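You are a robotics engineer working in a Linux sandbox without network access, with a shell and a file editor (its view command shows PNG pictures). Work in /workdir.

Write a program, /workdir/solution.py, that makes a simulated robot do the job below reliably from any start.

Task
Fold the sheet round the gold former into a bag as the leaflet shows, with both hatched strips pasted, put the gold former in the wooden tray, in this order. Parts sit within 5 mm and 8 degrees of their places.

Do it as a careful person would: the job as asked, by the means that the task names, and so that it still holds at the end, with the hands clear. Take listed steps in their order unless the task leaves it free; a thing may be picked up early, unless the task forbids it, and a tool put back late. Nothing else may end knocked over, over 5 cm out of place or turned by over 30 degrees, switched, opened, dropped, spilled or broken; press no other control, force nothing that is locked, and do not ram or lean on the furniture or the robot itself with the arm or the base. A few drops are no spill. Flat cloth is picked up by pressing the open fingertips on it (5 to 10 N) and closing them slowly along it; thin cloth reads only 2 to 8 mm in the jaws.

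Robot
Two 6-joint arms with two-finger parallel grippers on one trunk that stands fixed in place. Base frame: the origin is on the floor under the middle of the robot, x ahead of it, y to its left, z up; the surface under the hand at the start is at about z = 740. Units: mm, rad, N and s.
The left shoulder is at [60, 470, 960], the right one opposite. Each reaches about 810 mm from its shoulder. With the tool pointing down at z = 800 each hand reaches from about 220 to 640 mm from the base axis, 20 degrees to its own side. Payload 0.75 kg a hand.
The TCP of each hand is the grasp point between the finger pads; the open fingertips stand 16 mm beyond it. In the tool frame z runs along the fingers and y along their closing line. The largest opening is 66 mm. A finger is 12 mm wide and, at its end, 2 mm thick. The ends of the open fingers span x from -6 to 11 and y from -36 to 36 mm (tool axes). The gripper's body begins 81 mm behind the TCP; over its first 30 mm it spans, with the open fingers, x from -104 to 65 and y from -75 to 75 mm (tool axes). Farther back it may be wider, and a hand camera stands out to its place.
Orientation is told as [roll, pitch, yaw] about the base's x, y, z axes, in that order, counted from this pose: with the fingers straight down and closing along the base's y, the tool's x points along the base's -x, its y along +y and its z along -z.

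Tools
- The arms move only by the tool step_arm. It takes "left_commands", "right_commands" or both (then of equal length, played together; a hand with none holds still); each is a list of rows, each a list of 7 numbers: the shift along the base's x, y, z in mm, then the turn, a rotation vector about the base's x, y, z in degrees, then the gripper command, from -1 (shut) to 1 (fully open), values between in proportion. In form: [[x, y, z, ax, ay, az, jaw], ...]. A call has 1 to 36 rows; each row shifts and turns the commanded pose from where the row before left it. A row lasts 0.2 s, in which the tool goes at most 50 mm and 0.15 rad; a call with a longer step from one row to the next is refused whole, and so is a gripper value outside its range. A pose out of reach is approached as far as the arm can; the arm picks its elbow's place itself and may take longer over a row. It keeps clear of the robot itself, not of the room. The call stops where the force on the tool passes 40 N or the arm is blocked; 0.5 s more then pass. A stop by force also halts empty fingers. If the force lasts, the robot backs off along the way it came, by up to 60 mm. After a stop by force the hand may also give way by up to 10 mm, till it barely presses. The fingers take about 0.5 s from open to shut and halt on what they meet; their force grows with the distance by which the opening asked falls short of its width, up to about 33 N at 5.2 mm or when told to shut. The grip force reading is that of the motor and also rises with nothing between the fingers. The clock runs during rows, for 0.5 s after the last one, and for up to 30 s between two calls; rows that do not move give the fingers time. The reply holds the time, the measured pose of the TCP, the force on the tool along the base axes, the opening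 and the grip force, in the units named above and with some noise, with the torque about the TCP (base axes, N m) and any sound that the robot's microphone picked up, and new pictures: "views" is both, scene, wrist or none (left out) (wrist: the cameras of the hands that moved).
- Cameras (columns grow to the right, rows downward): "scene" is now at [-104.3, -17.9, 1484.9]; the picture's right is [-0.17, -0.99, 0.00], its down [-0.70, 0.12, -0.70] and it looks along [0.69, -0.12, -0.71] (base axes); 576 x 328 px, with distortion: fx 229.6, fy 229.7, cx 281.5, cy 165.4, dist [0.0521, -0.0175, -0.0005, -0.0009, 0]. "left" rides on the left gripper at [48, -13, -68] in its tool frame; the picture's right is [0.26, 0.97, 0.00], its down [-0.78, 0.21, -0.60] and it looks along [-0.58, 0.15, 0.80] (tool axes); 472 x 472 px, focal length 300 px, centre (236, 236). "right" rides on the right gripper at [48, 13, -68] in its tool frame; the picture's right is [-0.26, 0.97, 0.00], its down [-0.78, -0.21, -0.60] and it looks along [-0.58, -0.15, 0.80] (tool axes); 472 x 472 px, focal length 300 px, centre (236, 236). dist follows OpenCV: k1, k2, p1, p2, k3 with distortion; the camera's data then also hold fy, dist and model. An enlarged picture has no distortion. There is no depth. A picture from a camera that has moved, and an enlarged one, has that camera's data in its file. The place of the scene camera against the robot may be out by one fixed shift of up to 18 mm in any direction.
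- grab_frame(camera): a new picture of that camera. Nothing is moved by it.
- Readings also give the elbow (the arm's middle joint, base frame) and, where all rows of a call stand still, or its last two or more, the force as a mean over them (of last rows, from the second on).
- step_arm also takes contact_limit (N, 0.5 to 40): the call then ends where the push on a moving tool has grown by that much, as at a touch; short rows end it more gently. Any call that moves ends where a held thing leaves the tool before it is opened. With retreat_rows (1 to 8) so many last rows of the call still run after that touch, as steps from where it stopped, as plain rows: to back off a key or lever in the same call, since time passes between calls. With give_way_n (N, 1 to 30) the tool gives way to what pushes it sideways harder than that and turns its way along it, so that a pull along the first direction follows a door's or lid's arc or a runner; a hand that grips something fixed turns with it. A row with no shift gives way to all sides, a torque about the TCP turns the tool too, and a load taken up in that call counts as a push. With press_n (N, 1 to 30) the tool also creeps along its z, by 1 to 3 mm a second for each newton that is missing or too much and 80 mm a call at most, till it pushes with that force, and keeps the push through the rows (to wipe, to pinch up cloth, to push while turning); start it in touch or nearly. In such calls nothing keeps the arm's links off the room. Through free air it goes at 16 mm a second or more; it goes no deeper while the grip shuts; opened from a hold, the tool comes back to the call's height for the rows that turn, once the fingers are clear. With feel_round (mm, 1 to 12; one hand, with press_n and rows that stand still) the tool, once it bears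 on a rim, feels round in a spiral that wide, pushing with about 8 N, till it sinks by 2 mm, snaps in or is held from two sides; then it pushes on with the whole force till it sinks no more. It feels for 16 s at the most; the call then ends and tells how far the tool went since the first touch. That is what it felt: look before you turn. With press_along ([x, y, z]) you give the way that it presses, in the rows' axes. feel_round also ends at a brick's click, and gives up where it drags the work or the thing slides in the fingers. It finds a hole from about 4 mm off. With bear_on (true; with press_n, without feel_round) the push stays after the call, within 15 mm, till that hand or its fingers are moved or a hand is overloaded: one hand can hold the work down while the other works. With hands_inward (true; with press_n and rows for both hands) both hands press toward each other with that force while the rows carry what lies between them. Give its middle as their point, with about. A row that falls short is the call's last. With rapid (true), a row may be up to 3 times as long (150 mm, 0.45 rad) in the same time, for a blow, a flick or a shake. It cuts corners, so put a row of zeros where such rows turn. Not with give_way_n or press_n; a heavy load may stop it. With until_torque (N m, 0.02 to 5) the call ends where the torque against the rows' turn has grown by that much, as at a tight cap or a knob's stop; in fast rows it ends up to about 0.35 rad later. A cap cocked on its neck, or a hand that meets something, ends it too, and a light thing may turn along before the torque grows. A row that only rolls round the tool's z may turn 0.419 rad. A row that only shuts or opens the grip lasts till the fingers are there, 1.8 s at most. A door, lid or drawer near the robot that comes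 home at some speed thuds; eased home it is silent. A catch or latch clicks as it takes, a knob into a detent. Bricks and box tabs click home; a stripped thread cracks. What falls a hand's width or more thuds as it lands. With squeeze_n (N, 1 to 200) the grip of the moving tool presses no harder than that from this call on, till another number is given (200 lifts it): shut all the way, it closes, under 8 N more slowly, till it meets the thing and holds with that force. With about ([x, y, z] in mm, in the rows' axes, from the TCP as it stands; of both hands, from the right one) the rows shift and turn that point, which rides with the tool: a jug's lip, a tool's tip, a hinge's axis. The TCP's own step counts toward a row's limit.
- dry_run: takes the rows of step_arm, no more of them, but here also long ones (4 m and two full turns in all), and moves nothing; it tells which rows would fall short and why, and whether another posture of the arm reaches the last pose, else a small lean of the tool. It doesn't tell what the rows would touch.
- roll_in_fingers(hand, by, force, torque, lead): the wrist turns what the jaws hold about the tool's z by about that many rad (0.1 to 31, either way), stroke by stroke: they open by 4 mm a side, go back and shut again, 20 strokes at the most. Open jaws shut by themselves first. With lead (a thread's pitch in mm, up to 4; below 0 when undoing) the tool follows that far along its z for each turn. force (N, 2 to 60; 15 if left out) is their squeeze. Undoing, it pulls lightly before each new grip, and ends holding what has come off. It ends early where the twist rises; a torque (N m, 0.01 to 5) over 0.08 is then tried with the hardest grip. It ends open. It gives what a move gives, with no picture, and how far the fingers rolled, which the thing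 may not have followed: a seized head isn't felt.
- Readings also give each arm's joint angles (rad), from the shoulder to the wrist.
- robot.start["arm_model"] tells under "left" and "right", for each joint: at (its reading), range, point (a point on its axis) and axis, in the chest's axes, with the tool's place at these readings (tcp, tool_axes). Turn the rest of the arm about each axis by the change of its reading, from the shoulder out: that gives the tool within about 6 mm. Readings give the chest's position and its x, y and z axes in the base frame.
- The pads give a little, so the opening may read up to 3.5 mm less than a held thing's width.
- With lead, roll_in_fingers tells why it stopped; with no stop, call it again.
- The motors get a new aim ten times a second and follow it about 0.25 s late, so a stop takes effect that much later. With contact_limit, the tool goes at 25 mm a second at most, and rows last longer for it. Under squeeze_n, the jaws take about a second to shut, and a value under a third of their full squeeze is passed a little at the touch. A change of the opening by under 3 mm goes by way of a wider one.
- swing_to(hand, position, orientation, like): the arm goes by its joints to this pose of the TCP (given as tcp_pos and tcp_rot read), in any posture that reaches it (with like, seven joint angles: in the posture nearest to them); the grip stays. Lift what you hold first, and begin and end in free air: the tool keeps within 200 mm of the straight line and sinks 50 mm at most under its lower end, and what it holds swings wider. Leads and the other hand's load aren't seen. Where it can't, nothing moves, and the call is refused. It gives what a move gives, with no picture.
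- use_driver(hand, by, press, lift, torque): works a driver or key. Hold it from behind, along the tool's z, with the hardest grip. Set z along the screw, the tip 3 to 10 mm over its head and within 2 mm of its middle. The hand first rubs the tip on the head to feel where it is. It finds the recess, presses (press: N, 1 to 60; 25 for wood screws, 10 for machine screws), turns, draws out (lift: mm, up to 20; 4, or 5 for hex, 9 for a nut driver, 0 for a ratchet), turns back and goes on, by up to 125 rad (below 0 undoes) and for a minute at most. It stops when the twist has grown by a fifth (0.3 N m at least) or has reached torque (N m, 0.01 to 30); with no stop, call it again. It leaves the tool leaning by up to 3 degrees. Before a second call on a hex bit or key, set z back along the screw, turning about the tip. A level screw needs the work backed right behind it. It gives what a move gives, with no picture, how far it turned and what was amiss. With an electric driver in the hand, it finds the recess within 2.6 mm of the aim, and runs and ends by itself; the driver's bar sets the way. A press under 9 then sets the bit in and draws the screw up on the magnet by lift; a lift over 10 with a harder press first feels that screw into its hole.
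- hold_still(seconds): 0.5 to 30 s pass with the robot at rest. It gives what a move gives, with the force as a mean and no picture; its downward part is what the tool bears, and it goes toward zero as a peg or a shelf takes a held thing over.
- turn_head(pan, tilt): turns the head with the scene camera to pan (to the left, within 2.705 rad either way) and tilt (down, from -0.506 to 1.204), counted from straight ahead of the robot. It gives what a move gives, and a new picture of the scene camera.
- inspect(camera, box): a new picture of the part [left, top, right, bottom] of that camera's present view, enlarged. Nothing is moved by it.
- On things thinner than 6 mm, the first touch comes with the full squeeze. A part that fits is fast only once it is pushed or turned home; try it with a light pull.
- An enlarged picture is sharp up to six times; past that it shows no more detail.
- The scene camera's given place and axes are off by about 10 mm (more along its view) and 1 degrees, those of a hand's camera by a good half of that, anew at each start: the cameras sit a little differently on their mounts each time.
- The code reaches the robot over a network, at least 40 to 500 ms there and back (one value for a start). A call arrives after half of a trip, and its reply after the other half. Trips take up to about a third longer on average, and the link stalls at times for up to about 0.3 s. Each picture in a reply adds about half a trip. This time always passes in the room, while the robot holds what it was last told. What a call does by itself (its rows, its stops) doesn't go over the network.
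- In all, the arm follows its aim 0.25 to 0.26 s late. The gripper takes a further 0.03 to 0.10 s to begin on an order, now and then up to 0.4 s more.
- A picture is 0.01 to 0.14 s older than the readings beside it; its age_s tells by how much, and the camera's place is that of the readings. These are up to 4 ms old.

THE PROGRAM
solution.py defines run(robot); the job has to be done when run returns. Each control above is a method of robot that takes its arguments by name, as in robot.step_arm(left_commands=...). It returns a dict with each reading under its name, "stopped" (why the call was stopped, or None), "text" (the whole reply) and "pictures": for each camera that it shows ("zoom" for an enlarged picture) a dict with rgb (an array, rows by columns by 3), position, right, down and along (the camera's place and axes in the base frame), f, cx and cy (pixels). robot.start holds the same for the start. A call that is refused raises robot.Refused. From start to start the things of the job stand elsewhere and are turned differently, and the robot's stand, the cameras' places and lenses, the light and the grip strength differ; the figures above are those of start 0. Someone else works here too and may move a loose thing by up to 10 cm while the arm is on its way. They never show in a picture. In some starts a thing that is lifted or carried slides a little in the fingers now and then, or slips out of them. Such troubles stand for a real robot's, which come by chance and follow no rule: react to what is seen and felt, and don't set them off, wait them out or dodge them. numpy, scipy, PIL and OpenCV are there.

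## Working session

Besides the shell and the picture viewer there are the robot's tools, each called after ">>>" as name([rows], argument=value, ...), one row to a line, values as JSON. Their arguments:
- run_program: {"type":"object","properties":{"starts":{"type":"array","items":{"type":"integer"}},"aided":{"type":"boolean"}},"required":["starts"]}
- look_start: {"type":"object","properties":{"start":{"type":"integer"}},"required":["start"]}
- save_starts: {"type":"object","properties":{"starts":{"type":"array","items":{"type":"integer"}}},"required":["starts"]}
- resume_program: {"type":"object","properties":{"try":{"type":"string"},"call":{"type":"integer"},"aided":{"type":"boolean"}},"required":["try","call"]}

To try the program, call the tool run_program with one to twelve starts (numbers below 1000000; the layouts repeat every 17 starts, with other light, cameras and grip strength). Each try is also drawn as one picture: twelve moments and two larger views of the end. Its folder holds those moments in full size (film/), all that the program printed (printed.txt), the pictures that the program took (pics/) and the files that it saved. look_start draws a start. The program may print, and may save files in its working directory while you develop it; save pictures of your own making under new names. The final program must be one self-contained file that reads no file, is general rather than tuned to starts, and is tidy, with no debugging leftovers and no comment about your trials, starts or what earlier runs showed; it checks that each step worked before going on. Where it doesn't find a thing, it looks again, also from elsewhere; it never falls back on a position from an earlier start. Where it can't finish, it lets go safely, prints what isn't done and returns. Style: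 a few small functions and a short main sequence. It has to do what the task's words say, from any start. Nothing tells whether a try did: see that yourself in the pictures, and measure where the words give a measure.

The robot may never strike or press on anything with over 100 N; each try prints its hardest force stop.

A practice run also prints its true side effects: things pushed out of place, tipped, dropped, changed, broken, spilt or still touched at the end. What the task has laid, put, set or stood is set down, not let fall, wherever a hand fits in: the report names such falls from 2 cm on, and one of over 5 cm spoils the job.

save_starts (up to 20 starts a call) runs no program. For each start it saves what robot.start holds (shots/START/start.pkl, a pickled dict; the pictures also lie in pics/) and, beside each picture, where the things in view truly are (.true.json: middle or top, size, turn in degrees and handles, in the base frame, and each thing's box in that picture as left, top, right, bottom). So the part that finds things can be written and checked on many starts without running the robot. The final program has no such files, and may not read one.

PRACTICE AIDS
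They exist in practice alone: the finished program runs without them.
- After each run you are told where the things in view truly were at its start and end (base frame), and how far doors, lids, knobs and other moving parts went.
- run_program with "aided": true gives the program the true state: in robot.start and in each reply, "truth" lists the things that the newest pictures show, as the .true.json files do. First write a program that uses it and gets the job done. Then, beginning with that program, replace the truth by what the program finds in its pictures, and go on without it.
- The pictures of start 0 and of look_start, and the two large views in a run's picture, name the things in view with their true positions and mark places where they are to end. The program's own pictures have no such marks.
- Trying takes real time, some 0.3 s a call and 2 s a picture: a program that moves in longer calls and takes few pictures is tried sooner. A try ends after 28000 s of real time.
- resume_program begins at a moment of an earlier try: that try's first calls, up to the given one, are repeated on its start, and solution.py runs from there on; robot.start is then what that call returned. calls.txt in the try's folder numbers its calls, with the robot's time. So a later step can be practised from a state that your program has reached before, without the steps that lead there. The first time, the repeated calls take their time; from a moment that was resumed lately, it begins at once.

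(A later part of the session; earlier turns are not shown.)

```bash
cd /workdir && cat src/vision.py src/survey.py
```

```text
# ---------------------------------------------------------------- pictures

class View:
    """An undistorted picture with its camera's place and the colour measures that the fits use."""

    def __init__(self, picture):
        self.rgb = np.asarray(picture['rgb'])
        self.pos = np.array(picture['position'], float)
        axes = np.array([picture['right'], picture['down'], picture['along']], float).T
        self.axes = rot(rotvec(axes))
        self.f, self.centre = float(picture['f']), np.array([picture['cx'], picture['cy']]) - 0.5
        im = cv2.GaussianBlur(self.rgb.astype(np.float32), (0, 0), 0.8)
        top, low = im.max(2), im.min(2)
        pale = (top - low < 0.35 * top) & (top > 0.45 * np.percentile(top, 95))
        white = np.median(im[pale], axis=0) if pale.sum() > 200 else np.full(3, 150.0)
        r, g, b = np.moveaxis(im / white.astype(np.float32), 2, 0)
        self.light = np.log((r + g + b) / 3 + 0.25)
        self.yellow = ((r + g) / 2 - b) / ((r + g) / 2 + 0.08)
        self.tint = (r + g) / 2 - b
        self.hue = (r - g) / np.maximum(r - b, 0.02)
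        self.red = (r - g > 0.33 * (r + 0.08)) & (self.hue > 0.8)
        self.blue = b - r > 0.35 * (b + 0.08)
        self.dark = (np.maximum(r, b) < 0.42) & (self.yellow < 0.25)
        self.gold = (self.yellow > 0.33) & (self.hue < 0.38)
        self.wood = (self.yellow > 0.17) & (self.hue > 0.44) & (self.hue < 0.8) & ~self.dark

    def project(self, points, pos=None, axes=None):
        d = (np.asarray(points) - (self.pos if pos is None else pos)) @ (self.axes if axes is None else axes)
        return self.centre + self.f * d[..., :2] / np.maximum(d[..., 2:], 1.0)

    def ray(self, pixel):
        d = (np.asarray(pixel, float) - self.centre) / self.f
        return np.concatenate([d, np.ones(d.shape[:-1] + (1,))], -1) @ self.axes.T

    def on_level(self, pixel, z):
        d = self.ray(pixel)
        return self.pos + d * (z - self.pos[2]) / d[..., 2:]

    def inside(self, pixel, margin=2):
        h, w = self.light.shape
        return ((pixel > margin) & (pixel < [w - 1 - margin, h - 1 - margin])).all(-1)

    def sample(self, image, pixel):
        pixel = np.atleast_2d(np.asarray(pixel, np.float32))
        grid = np.clip(pixel.reshape(pixel.shape[0], -1, 2), -9, 9999)
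        out = cv2.remap(image.astype(np.float32), grid, None, cv2.INTER_LINEAR, borderMode=cv2.BORDER_REPLICATE)
        return out.reshape(pixel.shape[:-1])


COLOUR, PAPER, LINE, FOLD = range(4)


def find_edges(view, pixel, normal, kind, reach):
    """For each model point, up to three offsets along its normal at which the picture has an edge of its kind."""
    steps = np.arange(-reach - 4, reach + 5)
    grid = pixel[:, None] + steps[None, :, None] * normal[:, None]
    light, tint = view.sample(view.light, grid), view.sample(view.tint, grid)
    blocked = (view.sample(view.dark, grid) > 0.5) | ~view.inside(grid, 0)

    def at(a, k):
        return a[:, 4 + k:a.shape[1] - 4 + k]
    dims = (at(light, -1) - at(light, 1) + at(light, -2) - at(light, 2)) / 2
    pales = (at(tint, -1) - at(tint, 1) + at(tint, -2) - at(tint, 2)) / 2
    ridge = np.minimum(at(light, -2) + at(light, -3), at(light, 2) + at(light, 3)) / 2 - at(light, 0)
    score = np.choose(kind[:, None], [pales / 0.07, np.maximum(dims - pales, -0.6 * dims) / 0.035,
                                      ridge / 0.025, np.abs(dims) / 0.04])
    covered = np.any([at(blocked, k) for k in range(-4, 5)], 0)
    peak = (score[:, 1:-1] > score[:, :-2]) & (score[:, 1:-1] >= score[:, 2:]) & ~covered[:, 1:-1]
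    height = np.where(peak, score[:, 1:-1], 0)
    best = np.argsort(-height, 1)[:, :3]
    a, b, c = (np.take_along_axis(score, best + k, 1) for k in range(3))
    offset = best + 1 - reach + np.clip(0.5 * (a - c) / np.minimum(a - 2 * b + c, -1e-6), -0.5, 0.5)
    height = np.take_along_axis(height, best, 1)
    offset[(height < 1) | (height < 0.4 * height[:, :1])] = np.nan
    return offset, ~covered[:, reach]


def hidden(points, eye, polygons):
    """Which points lie behind one of the flat convex polygons, seen from the eye."""
    ray = points - eye
    length = np.linalg.norm(ray, axis=1)
    out = np.zeros(len(points), bool)
    for p in polygons:
        n = np.cross(p[1] - p[0], p[2] - p[1])
        t = ((p[0] - eye) @ n) / (ray @ n + 1e-9)
        inward = np.cross(n, np.roll(p, -1, 0) - p)
        within = ((eye + t[:, None] * ray) @ inward.T > (p * inward).sum(1)).all(1)
        out |= within & (t > 0) & ((1 - t) * length > 0.6)
    return out


class Fit:
    """Lays a wire model on the edges of one picture.

    The unknowns are the model's state and six numbers that correct the camera (turn about a pivot, shift).
    spread is their prior standard deviation; a zero keeps one fixed.
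    """

    def __init__(self, view, model, state, spread, turn=0.0, shift=0.0, pivot=None):
        self.view, self.model = view, model
        self.prior = np.r_[state, np.zeros(6)]
        self.x = self.prior.copy()
        self.spread = np.r_[np.broadcast_to(spread, len(state)), [turn] * 3, [shift] * 3]
        self.free = np.flatnonzero(self.spread)
        self.pivot = view.pos if pivot is None else pivot
        self.share, self.count = 0.0, 0
        self.information = np.zeros((len(self.x), len(self.x)))

    @property
    def state(self):
        return self.x[:-6].copy()

    def camera(self, x=None):
        x = self.x if x is None else x
        r = rot(x[-6:-3])
        return self.pivot + r @ (self.view.pos - self.pivot) + x[-3:], r @ self.view.axes

    def samples(self, kinds):
        """Points along the visible edges, as weights on the model's corners, with pixel, outward normal and kind."""
        view, (pos, axes) = self.view, self.camera()
        corners = self.model.corners(self.state)
        weights, ahead, middle, kind = [], [], [], []
        for i, j, k, inner in self.model.edges(corners, pos):
            if k in kinds:
                size = view.f / max(np.linalg.norm((corners[i] + corners[j]) / 2 - pos), 80)
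                n = int(np.clip(np.linalg.norm(corners[j] - corners[i]) * size / 6, 1, 40))
                w = np.zeros((n, len(corners)))
                w[:, j] = (np.arange(n) + 0.7) / (n + 0.4)
                w[:, i] = 1 - w[:, j]
                weights.append(w)
                ahead += [unit(corners[j] - corners[i])] * n
                middle += [inner] * n
                kind += [k] * n
        weights = np.vstack(weights)
        points = weights @ corners
        pixel = view.project(points, pos, axes)
        normal = (view.project(points + ahead, pos, axes) - pixel)[:, ::-1] * [1, -1]
        normal /= np.linalg.norm(normal, axis=1, keepdims=True) + 1e-9
        inward = view.project(0.98 * points + 0.02 * np.array(middle), pos, axes) - pixel
        normal *= np.where((normal * inward).sum(1) > 0, -1, 1)[:, None]
        seen = view.inside(pixel) & ((points - pos) @ axes[:, 2] > 25)
        seen &= ~hidden(points, pos, self.model.faces(corners))
        return weights[seen], pixel[seen], normal[seen], np.array(kind)[seen]

    def centre_on(self, mask, bodies, reach):
        """Shifts the camera so that the image of these convex bodies covers the mask best."""
        view, (pos, axes) = self.view, self.camera()
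        shape = np.zeros(np.array(mask.shape) // 4 + 2 * (reach // 4), np.float32)
        for body in bodies:
            hull = cv2.convexHull(np.round(view.project(body, pos, axes) / 4 + reach // 4).astype(np.int32))
            cv2.fillConvexPoly(shape, hull, 1.0)
        votes = np.where(mask, 1, np.where(view.dark, 0, -1)).astype(np.float32)
        votes = cv2.resize(votes, (mask.shape[1] // 4, mask.shape[0] // 4), interpolation=cv2.INTER_AREA)
        score = cv2.matchTemplate(shape, votes, cv2.TM_CCORR)
        offsets = np.abs(np.arange(len(score)) - reach // 4)
        best = cv2.minMaxLoc(score - 0.2 * (offsets + offsets[:, None]))[3]
        shift = 4 * (np.array(best) - reach // 4)
        depth = (np.vstack(bodies).mean(0) - pos) @ axes[:, 2]
        self.x[-3:] += axes[:, :2] @ shift * depth / view.f
        return self

    def refine(self, reaches, kinds=(COLOUR, PAPER, LINE, FOLD)):
        for reach in reaches:
            weights, pixel, normal, kind = self.samples(kinds)
            if len(pixel) < 6:
                self.share, self.count = 0.0, 0
                break
            offsets, clear = find_edges(self.view, pixel, normal, kind, reach)

            def moved(x):
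                now = self.view.project(weights @ self.model.corners(x[:-6]), *self.camera(x))
                return ((now - pixel) * normal).sum(1)
            steps = np.diag(self.spread)[self.free]
            slope = np.array([moved(self.x + 0.01 * s) * 100 for s in steps]).reshape(len(steps), len(pixel)).T
            pull = (self.prior - self.x)[self.free] / self.spread[self.free]
            d = np.zeros(len(steps))
            for scale in np.geomspace(reach, max(1.0, reach / 5), 6):
                miss = np.nan_to_num(offsets - (slope @ d)[:, None], nan=1e3)
                miss = miss[np.arange(len(miss)), np.abs(miss).argmin(1)]
                w = 1 / (1 + (miss / scale) ** 2) ** 2 / (4 + scale ** 2)
                normal_matrix = slope.T @ (slope * w[:, None])
                d += np.linalg.solve(normal_matrix + np.eye(len(d)), slope.T @ (w * miss) + pull - d)
            self.x += d @ steps
            self.count = int((np.abs(miss) < 1.5).sum())
            self.share = self.count / max(clear.sum(), 1)
            self.information[np.ix_(self.free, self.free)] = normal_matrix / np.outer(*[self.spread[self.free]] * 2)
        return self


# ---------------------------------------------------------------- the sheet and the former

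# State of the work: the sheet's place, the former's place on it, and the nine crease angles.
(X, Y, YAW, FORMER_U, FORMER_V, FORMER_YAW, L_SIDE, L_BACK, L_TUCK, L_POINT,
 R_SIDE, R_BACK, R_TUCK, R_POINT, BOTTOM) = range(15)
FLAT = np.r_[np.zeros(6), np.radians([11.4, 6.4, 0, 0, 11.4, 6.4, 0, 0, 20])]
BOX_FACES = [(0, 1, 3, 2), (4, 6, 7, 5), (0, 4, 5, 1), (2, 3, 7, 6), (0, 2, 6, 4), (1, 5, 7, 3)]


def box(us, vs, zs):
    return np.array([[u, v, z] for u in us for v in vs for z in zs], float)


def outline(corners, faces, eye):
    """The edges of a convex body that border its image."""
    sides = set()
    for face in faces:
        p = corners[list(face)]
        if np.cross(p[1] - p[0], p[2] - p[1]) @ (eye - p[0]) > 0:
            sides ^= {tuple(sorted(e)) for e in zip(face, face[1:] + face[:1])}
    return sides


class Work:
    """Wire model of sheet and former. Sheet axes: u toward the handle, v to its left, z up from the table."""
    FORMER = np.vstack([box((-77.3, 92.7), (-49, 49), (1, 49)), box((92.7, 144.7), (-14, 14), (11, 39))])

    @staticmethod
    def place(state, points):
        return np.asarray(points, float) @ rz(state[YAW]).T + [state[X], state[Y], TABLE]

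    @staticmethod
    def wing(state, sign):
        """Root, outward direction and inner normal of the side flap and of the back flap on one side."""
        k = L_SIDE if sign > 0 else R_SIDE
        root, out = np.array([0, sign * 50.0, 0.5]), []
        for angle in (state[k], state[k] + state[k + 1]):
            along = np.array([0, sign * np.cos(angle), np.sin(angle)])
            out.append((root, along, np.array([0, -sign * np.sin(angle), np.cos(angle)])))
            root = root + along * (50.0 if sign > 0 else 51.3)
        return out

    @staticmethod
    def bottom(state, a, v=0.0):
        return np.array([-81.4 - a * np.cos(state[BOTTOM]), v, 0.5 + a * np.sin(state[BOTTOM])])

    def corners(self, state):
        u = np.array([1.0, 0, 0])
        former = (self.FORMER - 8 * u) @ rz(state[FORMER_YAW]).T + [8 + state[FORMER_U], state[FORMER_V], 0]
        p = [[-81.4, -50, 0.5], [81.5, -50, 0.5], [81.5, 50, 0.5], [-81.4, 50, 0.5]]
        p += [self.bottom(state, a, v) for a, v in ((0, 49), (48, 32), (48, -32), (0, -49))]
        for sign, k in ((1, L_TUCK), (-1, R_TUCK)):
            (r1, a1, n1), (r2, a2, n2) = self.wing(state, sign)
            p += [r1 - 78.6 * u, r2 - 78.6 * u, r2 + 81.5 * u, r1 + 81.5 * u]
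            p += [r2 - 77 * u, r2 + 61.3 * a2 - 77 * u, r2 + 61.3 * a2 + 81.5 * u, r2 + 81.5 * u]
            d = 30 * (n1 * np.sin(state[k]) - u * np.cos(state[k])) - 78.6 * u
            p += [r1 + 1.5 * a1 - 78.6 * u, r1 + 13 * a1 + d, r2 - 13 * a1 + d, r2 - 1.5 * a1 - 78.6 * u]
            d = 34 * (n2 * np.sin(state[k + 1]) - u * np.cos(state[k + 1])) - 80 * u
            p += [r2 + a2 - 80 * u, r2 + 18.5 * a2 + d, r2 + 48.5 * a2 + d, r2 + 49 * a2 - 80 * u]
        p += [r2 + b * a2 + a * u + 0.5 * n2 for a, b in ((-70.5, 42.5), (-70.5, 58.8), (76, 58.8), (76, 42.5))]
        p += [self.bottom(state, a, v) + 0.5 * Z for a, v in ((22.3, 30.2), (40.3, 30.2), (40.3, -30.2), (22.3, -30.2))]
        return self.place(state, np.vstack([former, p]))

    def faces(self, corners):
        solids = [corners[k + np.array(f)] for k in (0, 8) for f in BOX_FACES]
        return solids + list(corners[16:56].reshape(-1, 4, 3))

    def edges(self, corners, eye):
        out = [(i, j, COLOUR, corners[:8].mean(0)) for i, j in outline(corners, BOX_FACES, eye)]
        panels = corners[16:].reshape(-1, 4, 3)
        middle = panels.mean(1)
        normal = np.cross(panels[:, 1] - panels[:, 0], panels[:, 2] - panels[:, 1])
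        normal *= (np.array([1, 1, -1, -1, -1, -1, 1, 1, 1, 1, 1, 1]) / np.linalg.norm(normal, axis=1))[:, None]
        facing = ((eye - middle) * normal).sum(1) / np.linalg.norm(eye - middle, axis=1)
        for k, cut in enumerate(((), (0, 1, 2)) + ((2,), (1, 2), (0, 1, 2), (0, 1, 2)) * 2):
            out += [(16 + 4 * k + e, 17 + 4 * k + e, PAPER, middle[k]) for e in cut]
        for k, parent in ((1, 0), (3, 2), (4, 2), (5, 3), (7, 6), (8, 6), (9, 7)):
            if facing[k] * facing[parent] < 0:
                kind = PAPER
            else:
                kind = LINE if normal[k] @ normal[parent] > 0.9 else FOLD
            out.append((16 + 4 * k, 19 + 4 * k, kind, middle[k]))
        for k in (10, 11):
            if facing[k] > 0.3:
                out += [(16 + 4 * k + e, 16 + 4 * k + (e + 1) % 4, LINE, middle[k]) for e in range(4)]
        return out


WORK = Work()


class Solids:
    """Wire model of a thing made of convex bodies. Its state is x, y and yaw; level is the height of its origin."""

    def __init__(self, bodies, level=TABLE):
        self.points = np.vstack([points for points, _ in bodies])
        self.level, self.bodies, first = level, [], 0
        for points, faces in bodies:
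            self.bodies.append((slice(first, first + len(points)), [tuple(first + k for k in f) for f in faces]))
            first += len(points)

    def corners(self, state):
        return self.points @ rz(state[2]).T + [state[0], state[1], self.level]

    def faces(self, corners):
        return []

    def edges(self, corners, eye):
        return [(i, j, COLOUR, corners[part].mean(0)) for part, faces in self.bodies
                for i, j in outline(corners, faces, eye)]


def cylinder(radius, low, high, n=24):
    a = 2 * np.pi * np.arange(n) / n
    points = np.array([[radius * np.cos(t), radius * np.sin(t), z] for z in (low, high) for t in a])
    walls = [(k, (k + 1) % n, n + (k + 1) % n, n + k) for k in range(n)]
    return points, walls + [tuple(range(n - 1, -1, -1)), tuple(range(n, 2 * n))]


FINGER = np.array([[x[k], y[k], (-30, 16.1)[k]] for x in ((-18, -1.9), (17.6, 8.2))
                   for y in ((37.7, 33.4), (55, 35.2)) for k in (0, 1)])
FINGERS = Solids([(FINGER, BOX_FACES), (FINGER[[2, 3, 0, 1, 6, 7, 4, 5]] * [1, -1, 1], BOX_FACES)], level=0)
TRAY = Solids([(box((-145, 145), (-75, 75), (0, 20)), BOX_FACES)])
HOLDER = Solids([cylinder(40, 0, 7), cylinder(29, 7, 74)])


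# ---------------------------------------------------------------- finding things, and tying cameras and arms together

class Eye:
    """The scene camera, turned to the table once. It gives enlarged pictures round a place."""

    def __init__(self, robot):
        self.robot = robot
        self.picture = robot.turn_head(pan=0.2, tilt=0.9)['pictures']['scene']
        self.whole = View(self.picture)
        self.errors = np.zeros(6)

    def camera(self, _, errors):
        return self.whole.pos + errors[3:], rot(errors[:3]) @ self.whole.axes

    def look(self, place, width):
        whole, (pos, axes) = self.whole, self.camera(None, self.errors)
        n = (whole.project(place, pos, axes) - whole.centre) / whole.f
        k1, k2 = self.picture.get('dist', (0, 0))[:2]
        size = np.array(whole.light.shape[::-1])
        half = size / 2 * np.clip(width * whole.f / ((place - pos) @ axes[:, 2]) / size[0], 1 / 6, 1)
        middle = np.clip(whole.centre + whole.f * n * (1 + k1 * (n @ n) + k2 * (n @ n) ** 2), half, size - half)
        reply = self.robot.inspect(camera='scene', box=[int(k) for k in np.r_[middle - half, middle + half]])
        view = View(reply['pictures']['zoom'])
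        view.pos, view.axes = pos, axes
        return view


def silhouette(view, bodies):
    shape = np.zeros(view.light.shape, np.uint8)
    for body in bodies:
        cv2.fillConvexPoly(shape, cv2.convexHull(np.round(view.project(body)).astype(np.int32)), 1)
    return shape


def locate(view, mask, bodies, yaws):
    """How well (0 to 1) the image of convex bodies standing on the table can cover a patch of the mask, and where."""
    mask = cv2.morphologyEx(mask.astype(np.uint8), cv2.MORPH_OPEN, np.ones((2, 2)))
    mask = cv2.morphologyEx(mask, cv2.MORPH_CLOSE, np.ones((3, 3)))
    count, labels, stats, middles = cv2.connectedComponentsWithStats(mask)
    level, best = TABLE + np.vstack(bodies)[:, 2].mean(), (0.0, None)
    for k in range(1, count):
        target = view.on_level(middles[k], level)
        if stats[k, cv2.CC_STAT_AREA] < 150 or not (200 < target[0] < 720 and -520 < target[1] < 680):
            continue
        patch = labels == k
        for yaw in yaws:
            turned = [b @ rz(yaw).T for b in bodies]
            origin = target - np.vstack(turned).mean(0)
            m = cv2.moments(silhouette(view, [b + origin for b in turned]))
            origin += target - view.on_level(np.array([m['m10'], m['m01']]) / m['m00'], level)
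            shape = silhouette(view, [b + origin for b in turned]) > 0
            score = np.count_nonzero(shape & patch) / np.count_nonzero(shape | patch)
            if score > best[0]:
                best = score, np.array([origin[0], origin[1], yaw])
    return best


class Survey:
    """Finds the errors of arms and cameras from sightings of the work, which lies still at each of its stations."""
    ARM = np.r_[0.03, 0.03, 0.03, 0.045, 0.05, 0.08, 0.0015, [0.008] * 3, [7.0] * 3]
    EYE = np.r_[[0.015] * 3, [12.0] * 3]
    STATION = np.array([50, 50, 0.2])
    NOISE = np.r_[[0.0015] * 3, [0.3] * 3]

    def __init__(self, rig, eye):
        self.parts = {rig.left: np.arange(13), rig.right: np.arange(13, 26), eye: np.arange(26, 32)}
        self.spread = np.r_[self.ARM, self.ARM, self.EYE]
        self.prior, self.x = np.zeros(32), np.zeros(32)
        self.sightings = []

    @property
    def station(self):
        return self.x[-3:].copy()

    def new_station(self, state):
        self.prior, self.x = np.r_[self.prior, state[:3]], np.r_[self.x, state[:3]]
        self.spread = np.r_[self.spread, self.STATION]

    def add(self, carrier, q, fit):
        """Takes in a fit of the work, or of the fingers, that had only the camera free."""
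        doubt = np.linalg.inv(fit.information[-6:, -6:] + 1e-6 * np.eye(6)) + np.diag(self.NOISE ** 2)
        weight = np.linalg.cholesky(np.linalg.inv(doubt)).T
        used = np.r_[self.parts[carrier], np.arange(-3, 0) + len(self.x)]
        state = fit.state if fit.model is WORK else None
        self.sightings.append((used, partial(self.miss, carrier, q, state, *fit.camera(), fit.pivot, weight)))
        self.solve()

    @staticmethod
    def miss(carrier, q, state, pos, axes, pivot, weight, x):
        p, r = carrier.camera(q, x[:-3])
        if state is not None:
            turn = rz(state[YAW] - x[-1])
            p, r = turn @ (p - [x[-3], x[-2], 0]) + [state[X], state[Y], 0], turn @ r
        turn = axes @ r.T
        return weight @ np.r_[rotvec(turn), pos + turn @ (pivot - p) - pivot]

    def solve(self):
        for _ in range(2):
            matrix, pull = np.eye(len(self.x)), (self.prior - self.x) / self.spread
            for used, miss in self.sightings:
                m = miss(self.x[used])
                slope = np.array([miss(self.x[used] + s) - m for s in np.diag(1e-3 * self.spread[used])]) * 1e3
                trust = 1 / (1 + m @ m / 20)
                matrix[np.ix_(used, used)] += trust * slope @ slope.T
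                pull[used] -= trust * slope @ m
            self.x += np.linalg.solve(matrix, pull) * self.spread
        for carrier, used in self.parts.items():
            carrier.errors = self.x[used]


def sight_work(view, state, turn, shift, pivot=None):
    """Fits the camera to the work at a known state, from a rough start if need be."""
    fits = [Fit(view, WORK, state, 0, turn, shift, pivot).refine((16, 8), (COLOUR,)).refine((8, 5, 3))]
    for reaches in ((12, 6), (40, 20, 10)):
        if fits[-1].share < 0.8:
            fit = Fit(view, WORK, state, 0, turn, shift, pivot).centre_on(view.gold, [WORK.corners(state)[:8]], 80)
            fits.append(fit.refine(reaches, (COLOUR,)).refine((12, 6, 4, 3)))
    return max(fits, key=lambda f: f.share)


def sight_fingers(arm, pictures):
    """Fits the hand camera to the open fingers, which stay sharp in the mean of several pictures."""
    view = View(dict(pictures[0], rgb=np.mean([p['rgb'] for p in pictures], 0).astype(np.uint8)))
    view.pos, view.axes = arm.camera(None, arm.errors)
    view.tint, view.dark = -0.7 * np.exp(view.light), np.zeros_like(view.dark)
    fits = [Fit(view, FINGERS, np.zeros(3), 0, 0.004, 6, np.zeros(3)).refine(reaches)
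            for reaches in ((45, 20, 10, 5), (16, 8, 5))]
    return max(fits, key=lambda f: f.count)
```

```bash
cd /workdir && cat src/room.py src/bench.py src/bottle.py src/dbg.py
```

```text
# ---------------------------------------------------------------- keeping clear

HAND_BODY = np.vstack([box((-18, 25), np.linspace(-76, 76, 7), (-73, -100)),
                       box((45, 65), (-25, 0, 25), (-66, -111)),
                       box((-115, -85, -55), (-25, 0, 25), (-93, -140)),
                       box((-30, 0, 30), (-30, 0, 30), (-130, -165, -200, -230))])
FINGER_BODY = np.vstack([box((-4, 10), (1,), (16,)), box((-12, 17), (3, 13), (-10,)), box((-26, 31), (6, 27), (-45,))])
DECK_FRONT, DECK_TOP = 180.0, 842.0


def hand_points(jaw):
    finger = FINGER_BODY + [0, jaw / 2, 0]
    return np.vstack([finger, finger * [1, -1, 1], HAND_BODY])


def outside(*gaps):
    """Distance from a body, given how far each point lies beyond each of its bounds."""
    gaps = np.array(gaps)
    return np.linalg.norm(np.maximum(gaps, 0), axis=0) + np.minimum(gaps.max(0), 0)


class Room:
    """What stands round the work: holder with bottle, tray, the leaflet and other things at the back."""

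    def __init__(self):
        self.holder = self.tray = None
        self.back = 540.0

    def gaps(self, points):
        """Distance of each point from the nearest of these things."""
        z = points[..., 2] - TABLE
        across = np.linalg.norm(points[..., :2] - self.holder[:2], axis=-1)
        local = np.abs((points[..., :2] - self.tray[:2]) @ rz(self.tray[2])[:2, :2])
        rim = outside(local[..., 0] - 142, local[..., 1] - 72)
        return np.min([outside(across - 40, z - 7), outside(across - 29, z - 74), outside(across - 22, z - 144),
                       outside(np.abs(rim) - 3, z - 20), outside(rim, z - 5),
                       outside(self.back + 0.3 * z - points[..., 0], -60 - points[..., 1], z - 280),
                       outside(self.back + 130 - points[..., 0], z - 180)], axis=0)

    def hand_gap(self, arm, q, jaw):
        """Distance of a hand from these things and from the robot's deck, and of its body from the table."""
        shape = hand_points(jaw)
        (p, r), (read_p, read_r) = arm.pose(q, TCP), forward(arm.side, q)
        points, read = p + shape @ r.T, read_p + shape @ read_r.T
        deck = min(outside(a[:, 0] - DECK_FRONT, a[:, 2] - DECK_TOP).min() for a in (points, read))
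        return min(self.gaps(points).min(), deck, points[shape[:, 2] < -50, 2].min() - TABLE)

    def rate(self, arm, poses, jaw, point, bend):
        """How comfortably (mm of room, the joints' leeway counted alike) an arm can run through these poses."""
        worst, last = np.inf, None
        for p, r in poses:
            q = arm.solve(p, r, point, bend)
            if q is None or last is not None and np.abs(q - last).max() > 2.2:
                return -np.inf
            worst, last = min(worst, 60 * leeway(q), self.hand_gap(arm, q, jaw)), q
        return worst


def raised(arm, q, height):
    """The posture q with its wrist lifted to a height, and drawn in where it would be out of reach."""
    wrist = joint_axes(arm.side, q)[0][3] - SHOULDER[arm.side]
    wrist[2] = max(wrist[2], height - SHOULDER[arm.side][2])
    far = np.linalg.norm(wrist[:2])
    wrist[:2] *= np.clip(far, 240, np.sqrt(560 ** 2 - wrist[2] ** 2)) / far
    return np.r_[inverse(arm.side, SHOULDER[arm.side] + wrist - HAND * Z, DOWN)[:3], q[3:]]


# ---------------------------------------------------------------- the robot at its table

PLACE = np.r_[10, 10, 0.1, np.zeros(12)]
OPEN = 66.0


class Bench:
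    """Arms, scene camera and what is known of the things on the table."""

    def __init__(self, robot):
        self.robot, self.rig, self.room = robot, Rig(robot), Room()
        self.left, self.right = self.rig.left, self.rig.right
        self.move, self.grip = self.rig.move, self.rig.grip
        self.work = FLAT.copy()
        for arm in (self.left, self.right):
            self.rig.set_posture(arm, self.rest(arm, 1))
        self.eye = Eye(robot)
        self.survey = Survey(self.rig, self.eye)

    def at(self, *point):
        """A point given in the sheet's axes."""
        return WORK.place(self.work, point)

    def hand(self, heading, tilt, roll=0.0):
        """A tool orientation given in the sheet's axes."""
        return rz(self.work[YAW]) @ hand(heading, tilt, roll)

    def other(self, arm):
        return self.right if arm is self.left else self.left

    @staticmethod
    def rest(arm, bend):
        return np.array([0, -0.3, 1.8, 0, 1.3 if bend > 0 else -0.5, 0])

    def gap(self, arm, q):
        """Distance of a hand from everything, the work and the other hand included."""
        (p, r), other = arm.pose(q, TCP), self.other(arm)
        points, (other_p, other_r) = p + hand_points(OPEN) @ r.T, other.pose(point=TCP)
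        top = WORK.corners(self.work)[:, 2].max()
        return min(self.room.hand_gap(arm, q, OPEN), points[:, 2].min() - TABLE,
                   outside(np.linalg.norm(points[:, :2] - self.work[:2], axis=1) - 190, points[:, 2] - top).min(),
                   cdist(points, other_p + hand_points(other.jaw) @ other_r.T).min() - 15)

    def travel(self, arm, goal, margin=25.0, **options):
        """Takes the arm through free air to a posture, over the things on the table where need be."""
        if goal[4] * arm.aim[4] < 0:
            self.park(arm)
            self.rig.set_posture(arm, self.rest(arm, goal[4]))
        out, down = self.way_up(arm, arm.aim, margin), self.way_up(arm, goal, margin)[::-1]
        wanted = min(margin, self.gap(arm, out[-1]) - 3, self.gap(arm, down[0]) - 3)
        routes = [[]] + [[raised(arm, out[-1], h), raised(arm, down[0], h)] for h in (1050, 1130, 1240)]
        routes.append([routes[-1][0], self.rest(arm, goal[4]), routes[-1][1]])
        for route in routes:
            if min(self.gap(arm, q) for q in swing(out[-1], *route, down[0])) >= wanted:
                return self.rig.play({arm: swing(*out, *route, *down)}, **options)
        raise Trouble(f'no clear way for the {arm.side} arm')

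    def way_up(self, arm, q, margin):
        """Postures that take the hand up from q, edging away from what is near, until it is in the clear."""
        way, (p, r) = [q], arm.pose(q)
        steps = [20 * Z] + [20 * Z + rz(a)[:, 0] * 8 for a in np.radians([0, 90, 180, 270])]
        while len(way) < 10 and self.gap(arm, way[-1]) < margin + 15:
            options = [(arm.solve(p + d, r, bend=np.sign(q[4])), d) for d in steps]
            options = [(o, d) for o, d in options if o is not None and np.abs(o - way[-1]).max() < 1]
            if not options:
                break
            higher, step = max(options, key=lambda o: min(self.room.hand_gap(arm, o[0], OPEN), 15))
            way.append(higher)
            p = p + step
        return way

    def park(self, *arms):
        for arm in arms:
            if np.abs(arm.aim - self.rest(arm, arm.aim[4])).max() > 0.1:
                self.travel(arm, self.rest(arm, arm.aim[4]))

    def choose(self, arm, variants, jaw, point=TIP, enough=15.0):
        """Of several lists of poses, the first that has room enough, else the one with most: room, poses, wrist bend."""
        best, now = (-np.inf, None, None), np.sign(arm.aim[4])
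        for poses in variants:
            for bend in (now, -now):
                room = self.room.rate(arm, poses, jaw, point, bend)
                if room >= enough:
                    return room, poses, bend
                if room > best[0] + 1:
                    best = room, poses, bend
        return best

    def approach(self, arm, variants, jaw, point=TIP):
        """Picks one of several lists of poses, takes the hand to its first pose and returns the others."""
        room, poses, bend = self.choose(arm, variants, jaw, point)
        if room < 0:
            raise Trouble(f'no room for the {arm.side} hand')
        arm.jaw = jaw
        self.travel(arm, arm.solve(*poses[0], point, bend))
        return poses[1:]

    def hand_view(self, arm, on_tool=False):
        """A new picture of a hand's camera, placed in the base frame or in the tool's axes."""
        view = View(self.robot.grab_frame(camera=arm.side)['pictures'][arm.side])
        view.pos, view.axes = arm.camera(None if on_tool else arm.q, arm.errors)
        return view

    def overview(self):
        return self.eye.look(np.array([410, 90, TABLE]), 1350)

    def find_solid(self, view, model, yaws, width):
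        score, state = locate(view, view.wood, [model.points[part] for part, _ in model.bodies], yaws)
        if score < 0.4:
            return None
        close = self.eye.look(np.array([state[0], state[1], TABLE + 35]), width)
        fit = Fit(close, model, state, [12, 12, 0.1 * (len(yaws) > 1)]).refine((20, 10, 5, 3))
        return fit.state if fit.share > 0.35 else None

    def find_things(self):
        view = self.overview()
        self.room.holder = self.find_solid(view, HOLDER, [0], 300)
        self.room.tray = self.find_solid(view, TRAY, np.radians(np.arange(-90, 90, 5)), 560)

    def find_flat_work(self):
        view = self.overview()
        score, p = locate(view, view.gold, [WORK.FORMER[:8] - [7.7, 0, 0]], np.radians(np.arange(0, 180, 5)))
        view, fits = self.eye.look(np.array([p[0], p[1], TABLE + 20]), 560), []
        for yaw in (p[2], p[2] - np.pi):
            state = np.r_[p[0] - 7.7 * np.cos(yaw), p[1] - 7.7 * np.sin(yaw), yaw, self.work[3:]]
            fits.append(Fit(view, WORK, state, PLACE).refine((10, 6), (COLOUR,)).refine((5, 3)))
        self.work = max(fits, key=lambda f: f.share).state
        return view

    def viewpoints(self, arm, count):
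        """Postures, as unlike as can be, from which the hand camera sees the work."""
        target, options = self.at(0, 0, 35), []
        for aside, tilt, roll, far in np.random.default_rng(0).uniform([-50, 0, -95, 190], [50, 60, 95, 320], (500, 4)):
            r = hand(arm.bearing(target) + aside, tilt, roll)
            q = arm.solve(target - r @ arm.mount[1] @ unit([0, -0.3, 1]) * far, r, arm.mount[0], 1)
            if q is not None and leeway(q) > 0.15 and self.gap(arm, q) > 45:
                options.append(q)
        options = np.array(options)
        chosen = [options.mean(0)]
        for _ in range(count):
            apart = np.linalg.norm((options[:, None] - chosen) * [2, 2, 2, 1, 1.5, 0.7], axis=2).min(1)
            chosen.append(options[apart.argmax()])
        return sorted(chosen[1:], key=lambda q: q[3] - 0.5 * q[5])

    def calibrate(self, counts):
        """Shows the flat work to the scene camera and, so many times each, to the hand cameras."""
        view = self.find_flat_work()
        self.survey.new_station(self.work)
        self.survey.add(self.eye, None, sight_work(view, self.work, 0.02, 15))
        for arm, count in counts.items():
            pictures, arm.jaw = [], OPEN
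            for q in self.viewpoints(arm, count):
                pictures.append(self.travel(arm, q, margin=42, views='wrist')['pictures'][arm.side])
                view = View(pictures[-1])
                view.pos, view.axes = arm.camera(arm.q, arm.errors)
                self.work[:3] = self.survey.station
                fit = sight_work(view, self.work, 0.06, 10, arm.pose()[0])
                print(round(fit.share, 2), fit.x[-3:], end=' ')  # DBG
                if fit.share > 0.6:
                    self.survey.add(arm, arm.q, fit)
            fit = sight_fingers(arm, pictures)
            if fit.share > 0.6:
                self.survey.add(arm, None, fit)
            self.park(arm)
        self.work[:3] = self.survey.station


# ---------------------------------------------------------------- the paste bottle

BOTTLE_RADIUS, BAND_TO_NOZZLE = 19.2, 101.0


def thickest_patch(mask):
    """Pixels (column, row) of the patch of a mask that has the largest solid core."""
    labels = cv2.connectedComponents(cv2.morphologyEx(mask.astype(np.uint8), cv2.MORPH_OPEN, np.ones((3, 3))))[1]
    core = labels[cv2.erode(mask.astype(np.uint8), np.ones((4, 4))) > 0]
    return np.argwhere(labels == (np.bincount(core).argmax() if len(core) else -1))[:, ::-1]


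def band_centre(view, axis, level=None):
    """Middle of the bottle's blue band, given the bottle's direction: by the band's height, or else by its width."""
    pixels = thickest_patch(view.blue)
    if len(pixels) < 150:
        return None
    rays = view.ray(pixels)
    ahead = unit(np.cross(np.cross(axis, rays.mean(0)), axis))
    aside = np.cross(axis, ahead)
    angle, slope = np.arctan2(rays @ aside, rays @ ahead), rays @ axis / np.hypot(rays @ aside, rays @ ahead)
    middle = (angle.max() + angle.min()) / 2
    cos, sin = np.cos(angle - middle), np.sin(angle - middle)
    if level is None:
        far = BOTTLE_RADIUS / sin.max()
        along = np.median(slope * (far * cos - np.sqrt(np.abs(BOTTLE_RADIUS ** 2 - (far * sin) ** 2))))
    else:
        along = view.pos[2] - level
        far = np.median(along / slope * cos + np.sqrt(np.abs(BOTTLE_RADIUS ** 2 - (along / slope * sin) ** 2)))
    if not 0.6 < far * sin.max() / BOTTLE_RADIUS < 1.2:
        return None
    return view.pos + far * (ahead * np.cos(middle) + aside * np.sin(middle)) + along * axis


def sight_nozzle(bench, arm, axis):
    """Nozzle and direction of the held bottle in the tool's axes, from the hand camera; None if it is not there."""
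    view = bench.hand_view(arm, on_tool=True)
    for _ in range(3):
        band = band_centre(view, axis)
        if band is None or np.linalg.norm(np.cross(band, axis)) > 20:
            return None
        expected = view.project(band + BAND_TO_NOZZLE * axis)
        red = np.argwhere(view.red)[:, ::-1]
        red = red[np.linalg.norm(red - expected, axis=1) < 22]
        if len(red) >= 8:
            reach = red @ unit(expected - view.project(band))
            ray = unit(view.ray(red[reach > reach.max() - 1].mean(0)))
            nearest = (band - view.pos) @ ray
            beyond = np.sqrt(BAND_TO_NOZZLE ** 2 - np.sum((view.pos + nearest * ray - band) ** 2))
            axis = unit(view.pos + (nearest + beyond) * ray - band)
    return band + BAND_TO_NOZZLE * axis, axis


def strip(state, name, along, across=0.0):
    """A point of a hatched strip: along and across run from -1 to 1."""
    along, across = np.asarray(along, float)[..., None], np.asarray(across, float)[..., None]
    if name == 'side':
        root, outward, _ = WORK.wing(state, -1)[1]
        return WORK.place(state, root + (50.6 + 8.1 * across) * outward + (2.7 + 73 * along) * [1, 0, 0])
    root, outward = WORK.bottom(state, 0), WORK.bottom(state, 1) - WORK.bottom(state, 0)
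    return WORK.place(state, root + (31.4 + 9 * across) * outward + 30 * along * [0, 1, 0])


class Bottle:
    """The paste bottle in the left hand, from its holder and back."""
    GRIP_LEVEL, REST_LEVEL, CARRY_LEVEL, LEAN = TABLE + 104, TABLE + 18, TABLE + 95, 30
    ASIDE = (-40, -20, -60, -5)  # headings off the arm's plane, which keep the wrist from going straight

    def __init__(self, bench):
        self.bench, self.arm = bench, bench.left
        self.home = np.r_[bench.room.holder[:2], self.REST_LEVEL]
        self.heading = self.nozzle = self.axis = None

    def take(self):
        bench, arm = self.bench, self.arm
        place = np.r_[self.home[:2], self.GRIP_LEVEL]
        turns = [hand(arm.bearing(place) + a, self.LEAN) for a in self.ASIDE]
        (_, r), = bench.approach(arm, [[(place - 95 * r[:, 2], r), (place, r)] for r in turns], OPEN, TCP)
        for back in (55, 0):
            band = band_centre(bench.hand_view(arm), -Z, self.REST_LEVEL + BAND_TO_NOZZLE)
            print('band', band)  # DBG
            if band is None:
                raise Trouble('the paste bottle is not in its holder')
            place[:2] = self.home[:2] = band[:2]
            bench.move(arm, (place - back * r[:, 2], r), point=TCP, within=2)
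        bench.grip(arm, 0)
        self.heading, self.axis = np.degrees(np.arctan2(r[1, 2], r[0, 2])), -Z @ arm.pose()[1]
        self.watch()

    def watch(self):
        """Looks how the bottle lies in the fingers now. Returns how far (mm) its nozzle has slid."""
        seen = sight_nozzle(self.bench, self.arm, self.axis) if self.arm.width > 25 else None
        if seen is None:
            raise Trouble('the paste bottle is not in the hand')
        slid = 0 if self.nozzle is None else np.linalg.norm(seen[0] - self.nozzle)
        self.nozzle, self.axis = seen
        t = self.bench.robot.truth.get('paste bottle'); print('nozzle', self.nozzle, self.axis * 57, self.arm.pose(point=self.nozzle)[0] - t['centre'] + 63 * Z if t else '')  # DBG
        return slid

    def carry(self, *places, heading, **options):
        """Takes the nozzle through places with the bottle upright."""
        self.bench.move(self.arm, *self.upright(places, heading), point=self.nozzle, **options)

    def upright(self, places, heading):
        return [(p, hand(heading, np.degrees(np.arctan2(self.axis[0], self.axis[2])))) for p in places]

    def hover(self, place, heading):
        here = self.arm.pose(point=self.nozzle)[0]
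        over = [np.r_[p[:2], self.CARRY_LEVEL] for p in (here, place)]
        self.carry(over[0], heading=self.facing(), free=False)
        self.carry(over[1], heading=heading, step=16)
        self.watch()
        for _ in range(3):
            self.carry(place, heading=heading, within=1.5)
            if self.watch() < 2.5:
                break

    def facing(self):
        ahead = self.arm.pose()[1][:, 2]
        return np.degrees(np.arctan2(ahead[1], ahead[0]))

    def draw(self, start, end):
        def room(heading):
            return min(self.bench.room.rate(self.arm, self.upright((start, end), heading), 38, self.nozzle, None), 15)
        heading = max(self.arm.bearing((start + end) / 2) + self.ASIDE, key=room)
        self.hover(start + 14 * Z, heading)
        self.carry(start - 2 * Z, end - 2 * Z, end + 14 * Z, heading=heading, step=4, free=False)

    def put_back(self):
        bench, arm = self.bench, self.arm
        self.hover(self.home + 62 * Z, self.heading)
        self.carry(self.home + Z, heading=self.heading, step=5, free=False)
        bench.grip(arm, OPEN)
        p, r = arm.pose()
        bench.move(arm, (p + 70 * Z - 20 * r[:, 2], r))


def draw(fit, scale=1):
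    im = cv2.resize(np.ascontiguousarray(fit.view.rgb), None, fx=scale, fy=scale)
    w, px, n, kind = fit.samples((0, 1, 2, 3))
    for p, k in zip(px, kind):
        cv2.circle(im, tuple(int(round(v)) for v in ((p + .5) * scale - .5) * 16), 16, [(255, 0, 0), (0, 200, 0), (255, 0, 255), (0, 160, 255)][k], -1, cv2.LINE_AA, 4)
    cv2.putText(im, f'{fit.share:.2f} {fit.count}', (5, im.shape[0] - 8), 0, 0.6, (255, 0, 0), 2)
    return im
def sheet(ims, cols, name, scale=1):
    h = max(i.shape[0] for i in ims); w = max(i.shape[1] for i in ims); rows = (len(ims) + cols - 1) // cols
    M = np.zeros((h * rows, w * cols, 3), np.uint8)
    for k, i in enumerate(ims): M[k // cols * h:k // cols * h + i.shape[0], k % cols * w:k % cols * w + i.shape[1]] = i
    cv2.imwrite(name, cv2.resize(M, None, fx=scale, fy=scale, interpolation=cv2.INTER_AREA)[..., ::-1])
def tdict(reply):
    return {x['name'].replace('white scored ', '').replace('sheet ', '').replace(' flap',''): x for x in reply.get('truth') or []}
def true_flat(reply):
    t = tdict(reply)
    ref = {('gold former','centre'):(33.7,0),('sheet','centre'):(0,0),('bottom','centre'):(-102.4,0),('bottom','pivot'):(-81.3,0),('left back','centre'):(1.1,127.8),('left back','pivot'):(1.4,98.8),('left point','centre'):(-95.7,126),('left point','pivot'):(-80,122.3),('left side','centre'):(1.4,74.4),('left tuck','centre'):(-92,74.4),('right back','centre'):(1.1,-129.3),('right back','pivot'):(1.4,-100.3),('right point','centre'):(-95.7,-127.4),('right point','pivot'):(-80,-123.7),('right side','centre'):(1.4,-75.3),('right tuck','centre'):(-92,-75.3)}
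    a = np.array([complex(*v) for k, v in ref.items() if k[0] in t]); b = np.array([complex(*t[k[0]][k[1]][:2]) for k in ref if k[0] in t])
    r = ((b - b.mean()) * np.conj(a - a.mean())).sum(); r /= abs(r); o = b.mean() - r * a.mean()
    s = FLAT.copy(); s[:3] = o.real, o.imag, np.angle(r); return s
import pickle, io
np.set_printoptions(precision=1, suppress=True, linewidth=220)
class Spy:
    def __init__(s, robot): s.r = robot; s.n = 0; s.start = robot.start; s.Refused = robot.Refused; s.last = robot.start; s.t = robot.start.get('time', 0); s.truth = tdict(robot.start)
    def __getattr__(s, k):
        f = getattr(s.r, k)
        def g(**kw):
            s.n += 1; r = f(**kw); s.last = r; s.t = r.get('time', s.t); s.truth.update(tdict(r)); return r
        return g
class _P(pickle.Pickler):
    def persistent_id(s, o):
        if isinstance(o, Spy): return 'robot'
        if o is Survey.miss: return 'Survey.miss'
        if isinstance(o, type) and globals().get(o.__name__) is o and o.__module__ == Spy.__module__: return o.__name__
def keep(job, name):
    job.robot.hold_still(seconds=0.5)
    with open(f'{name}.pkl', 'wb') as f: _P(f).dump((job.robot.n, job))
    print('KEPT', name, 'call', job.robot.n, 't', job.robot.t)
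def restore(robot, blob):
    spy = Spy(robot); u = pickle.Unpickler(io.BytesIO(blob) if isinstance(blob, bytes) else open(blob, 'rb'))
    u.persistent_load = lambda k: spy if k == 'robot' else eval(k)
    spy.n, job = u.load()
    for a in (job.rig.left, job.rig.right): a.__dict__.setdefault('push', np.zeros(3))
    return job
def tell(job, tag='', w=400, at=None):
    v = job.eye.look(WORK.place(job.work, [0, 0, 25] if at is None else at), w); t = job.robot.truth
    print(tag, f't={job.robot.t:.0f}', ' '.join(f"{''.join(w[0] for w in k.split()).upper()}={t[k]['now']:.0f}" for k in ('left side','left back','right side','right back','left tuck','right tuck','left point','right point','bottom') if k in t),
          *[f"| {k[-6:]} {t[k]['centre']} {t[k]['yaw']+90} t{t[k]['tilt']}" for k in ('sheet', 'gold former') if k in t], f'(call {job.robot.n})')
    return v
def jstate(arm, reply):
    at, ax = joint_axes(arm.side, arm.q); h = arm.side
    T = ax @ np.array(reply[h + '_wrist_torque']) + np.cross(ax, at[5] - at) @ np.array(reply[h + '_wrist_force']) * 1e-3
    qc = inverse(h, arm.sent[0] + arm.lag[:3], arm.sent[1] @ rot(arm.lag[3:6]))
    return (arm.q - qc) * 1e3, T
```

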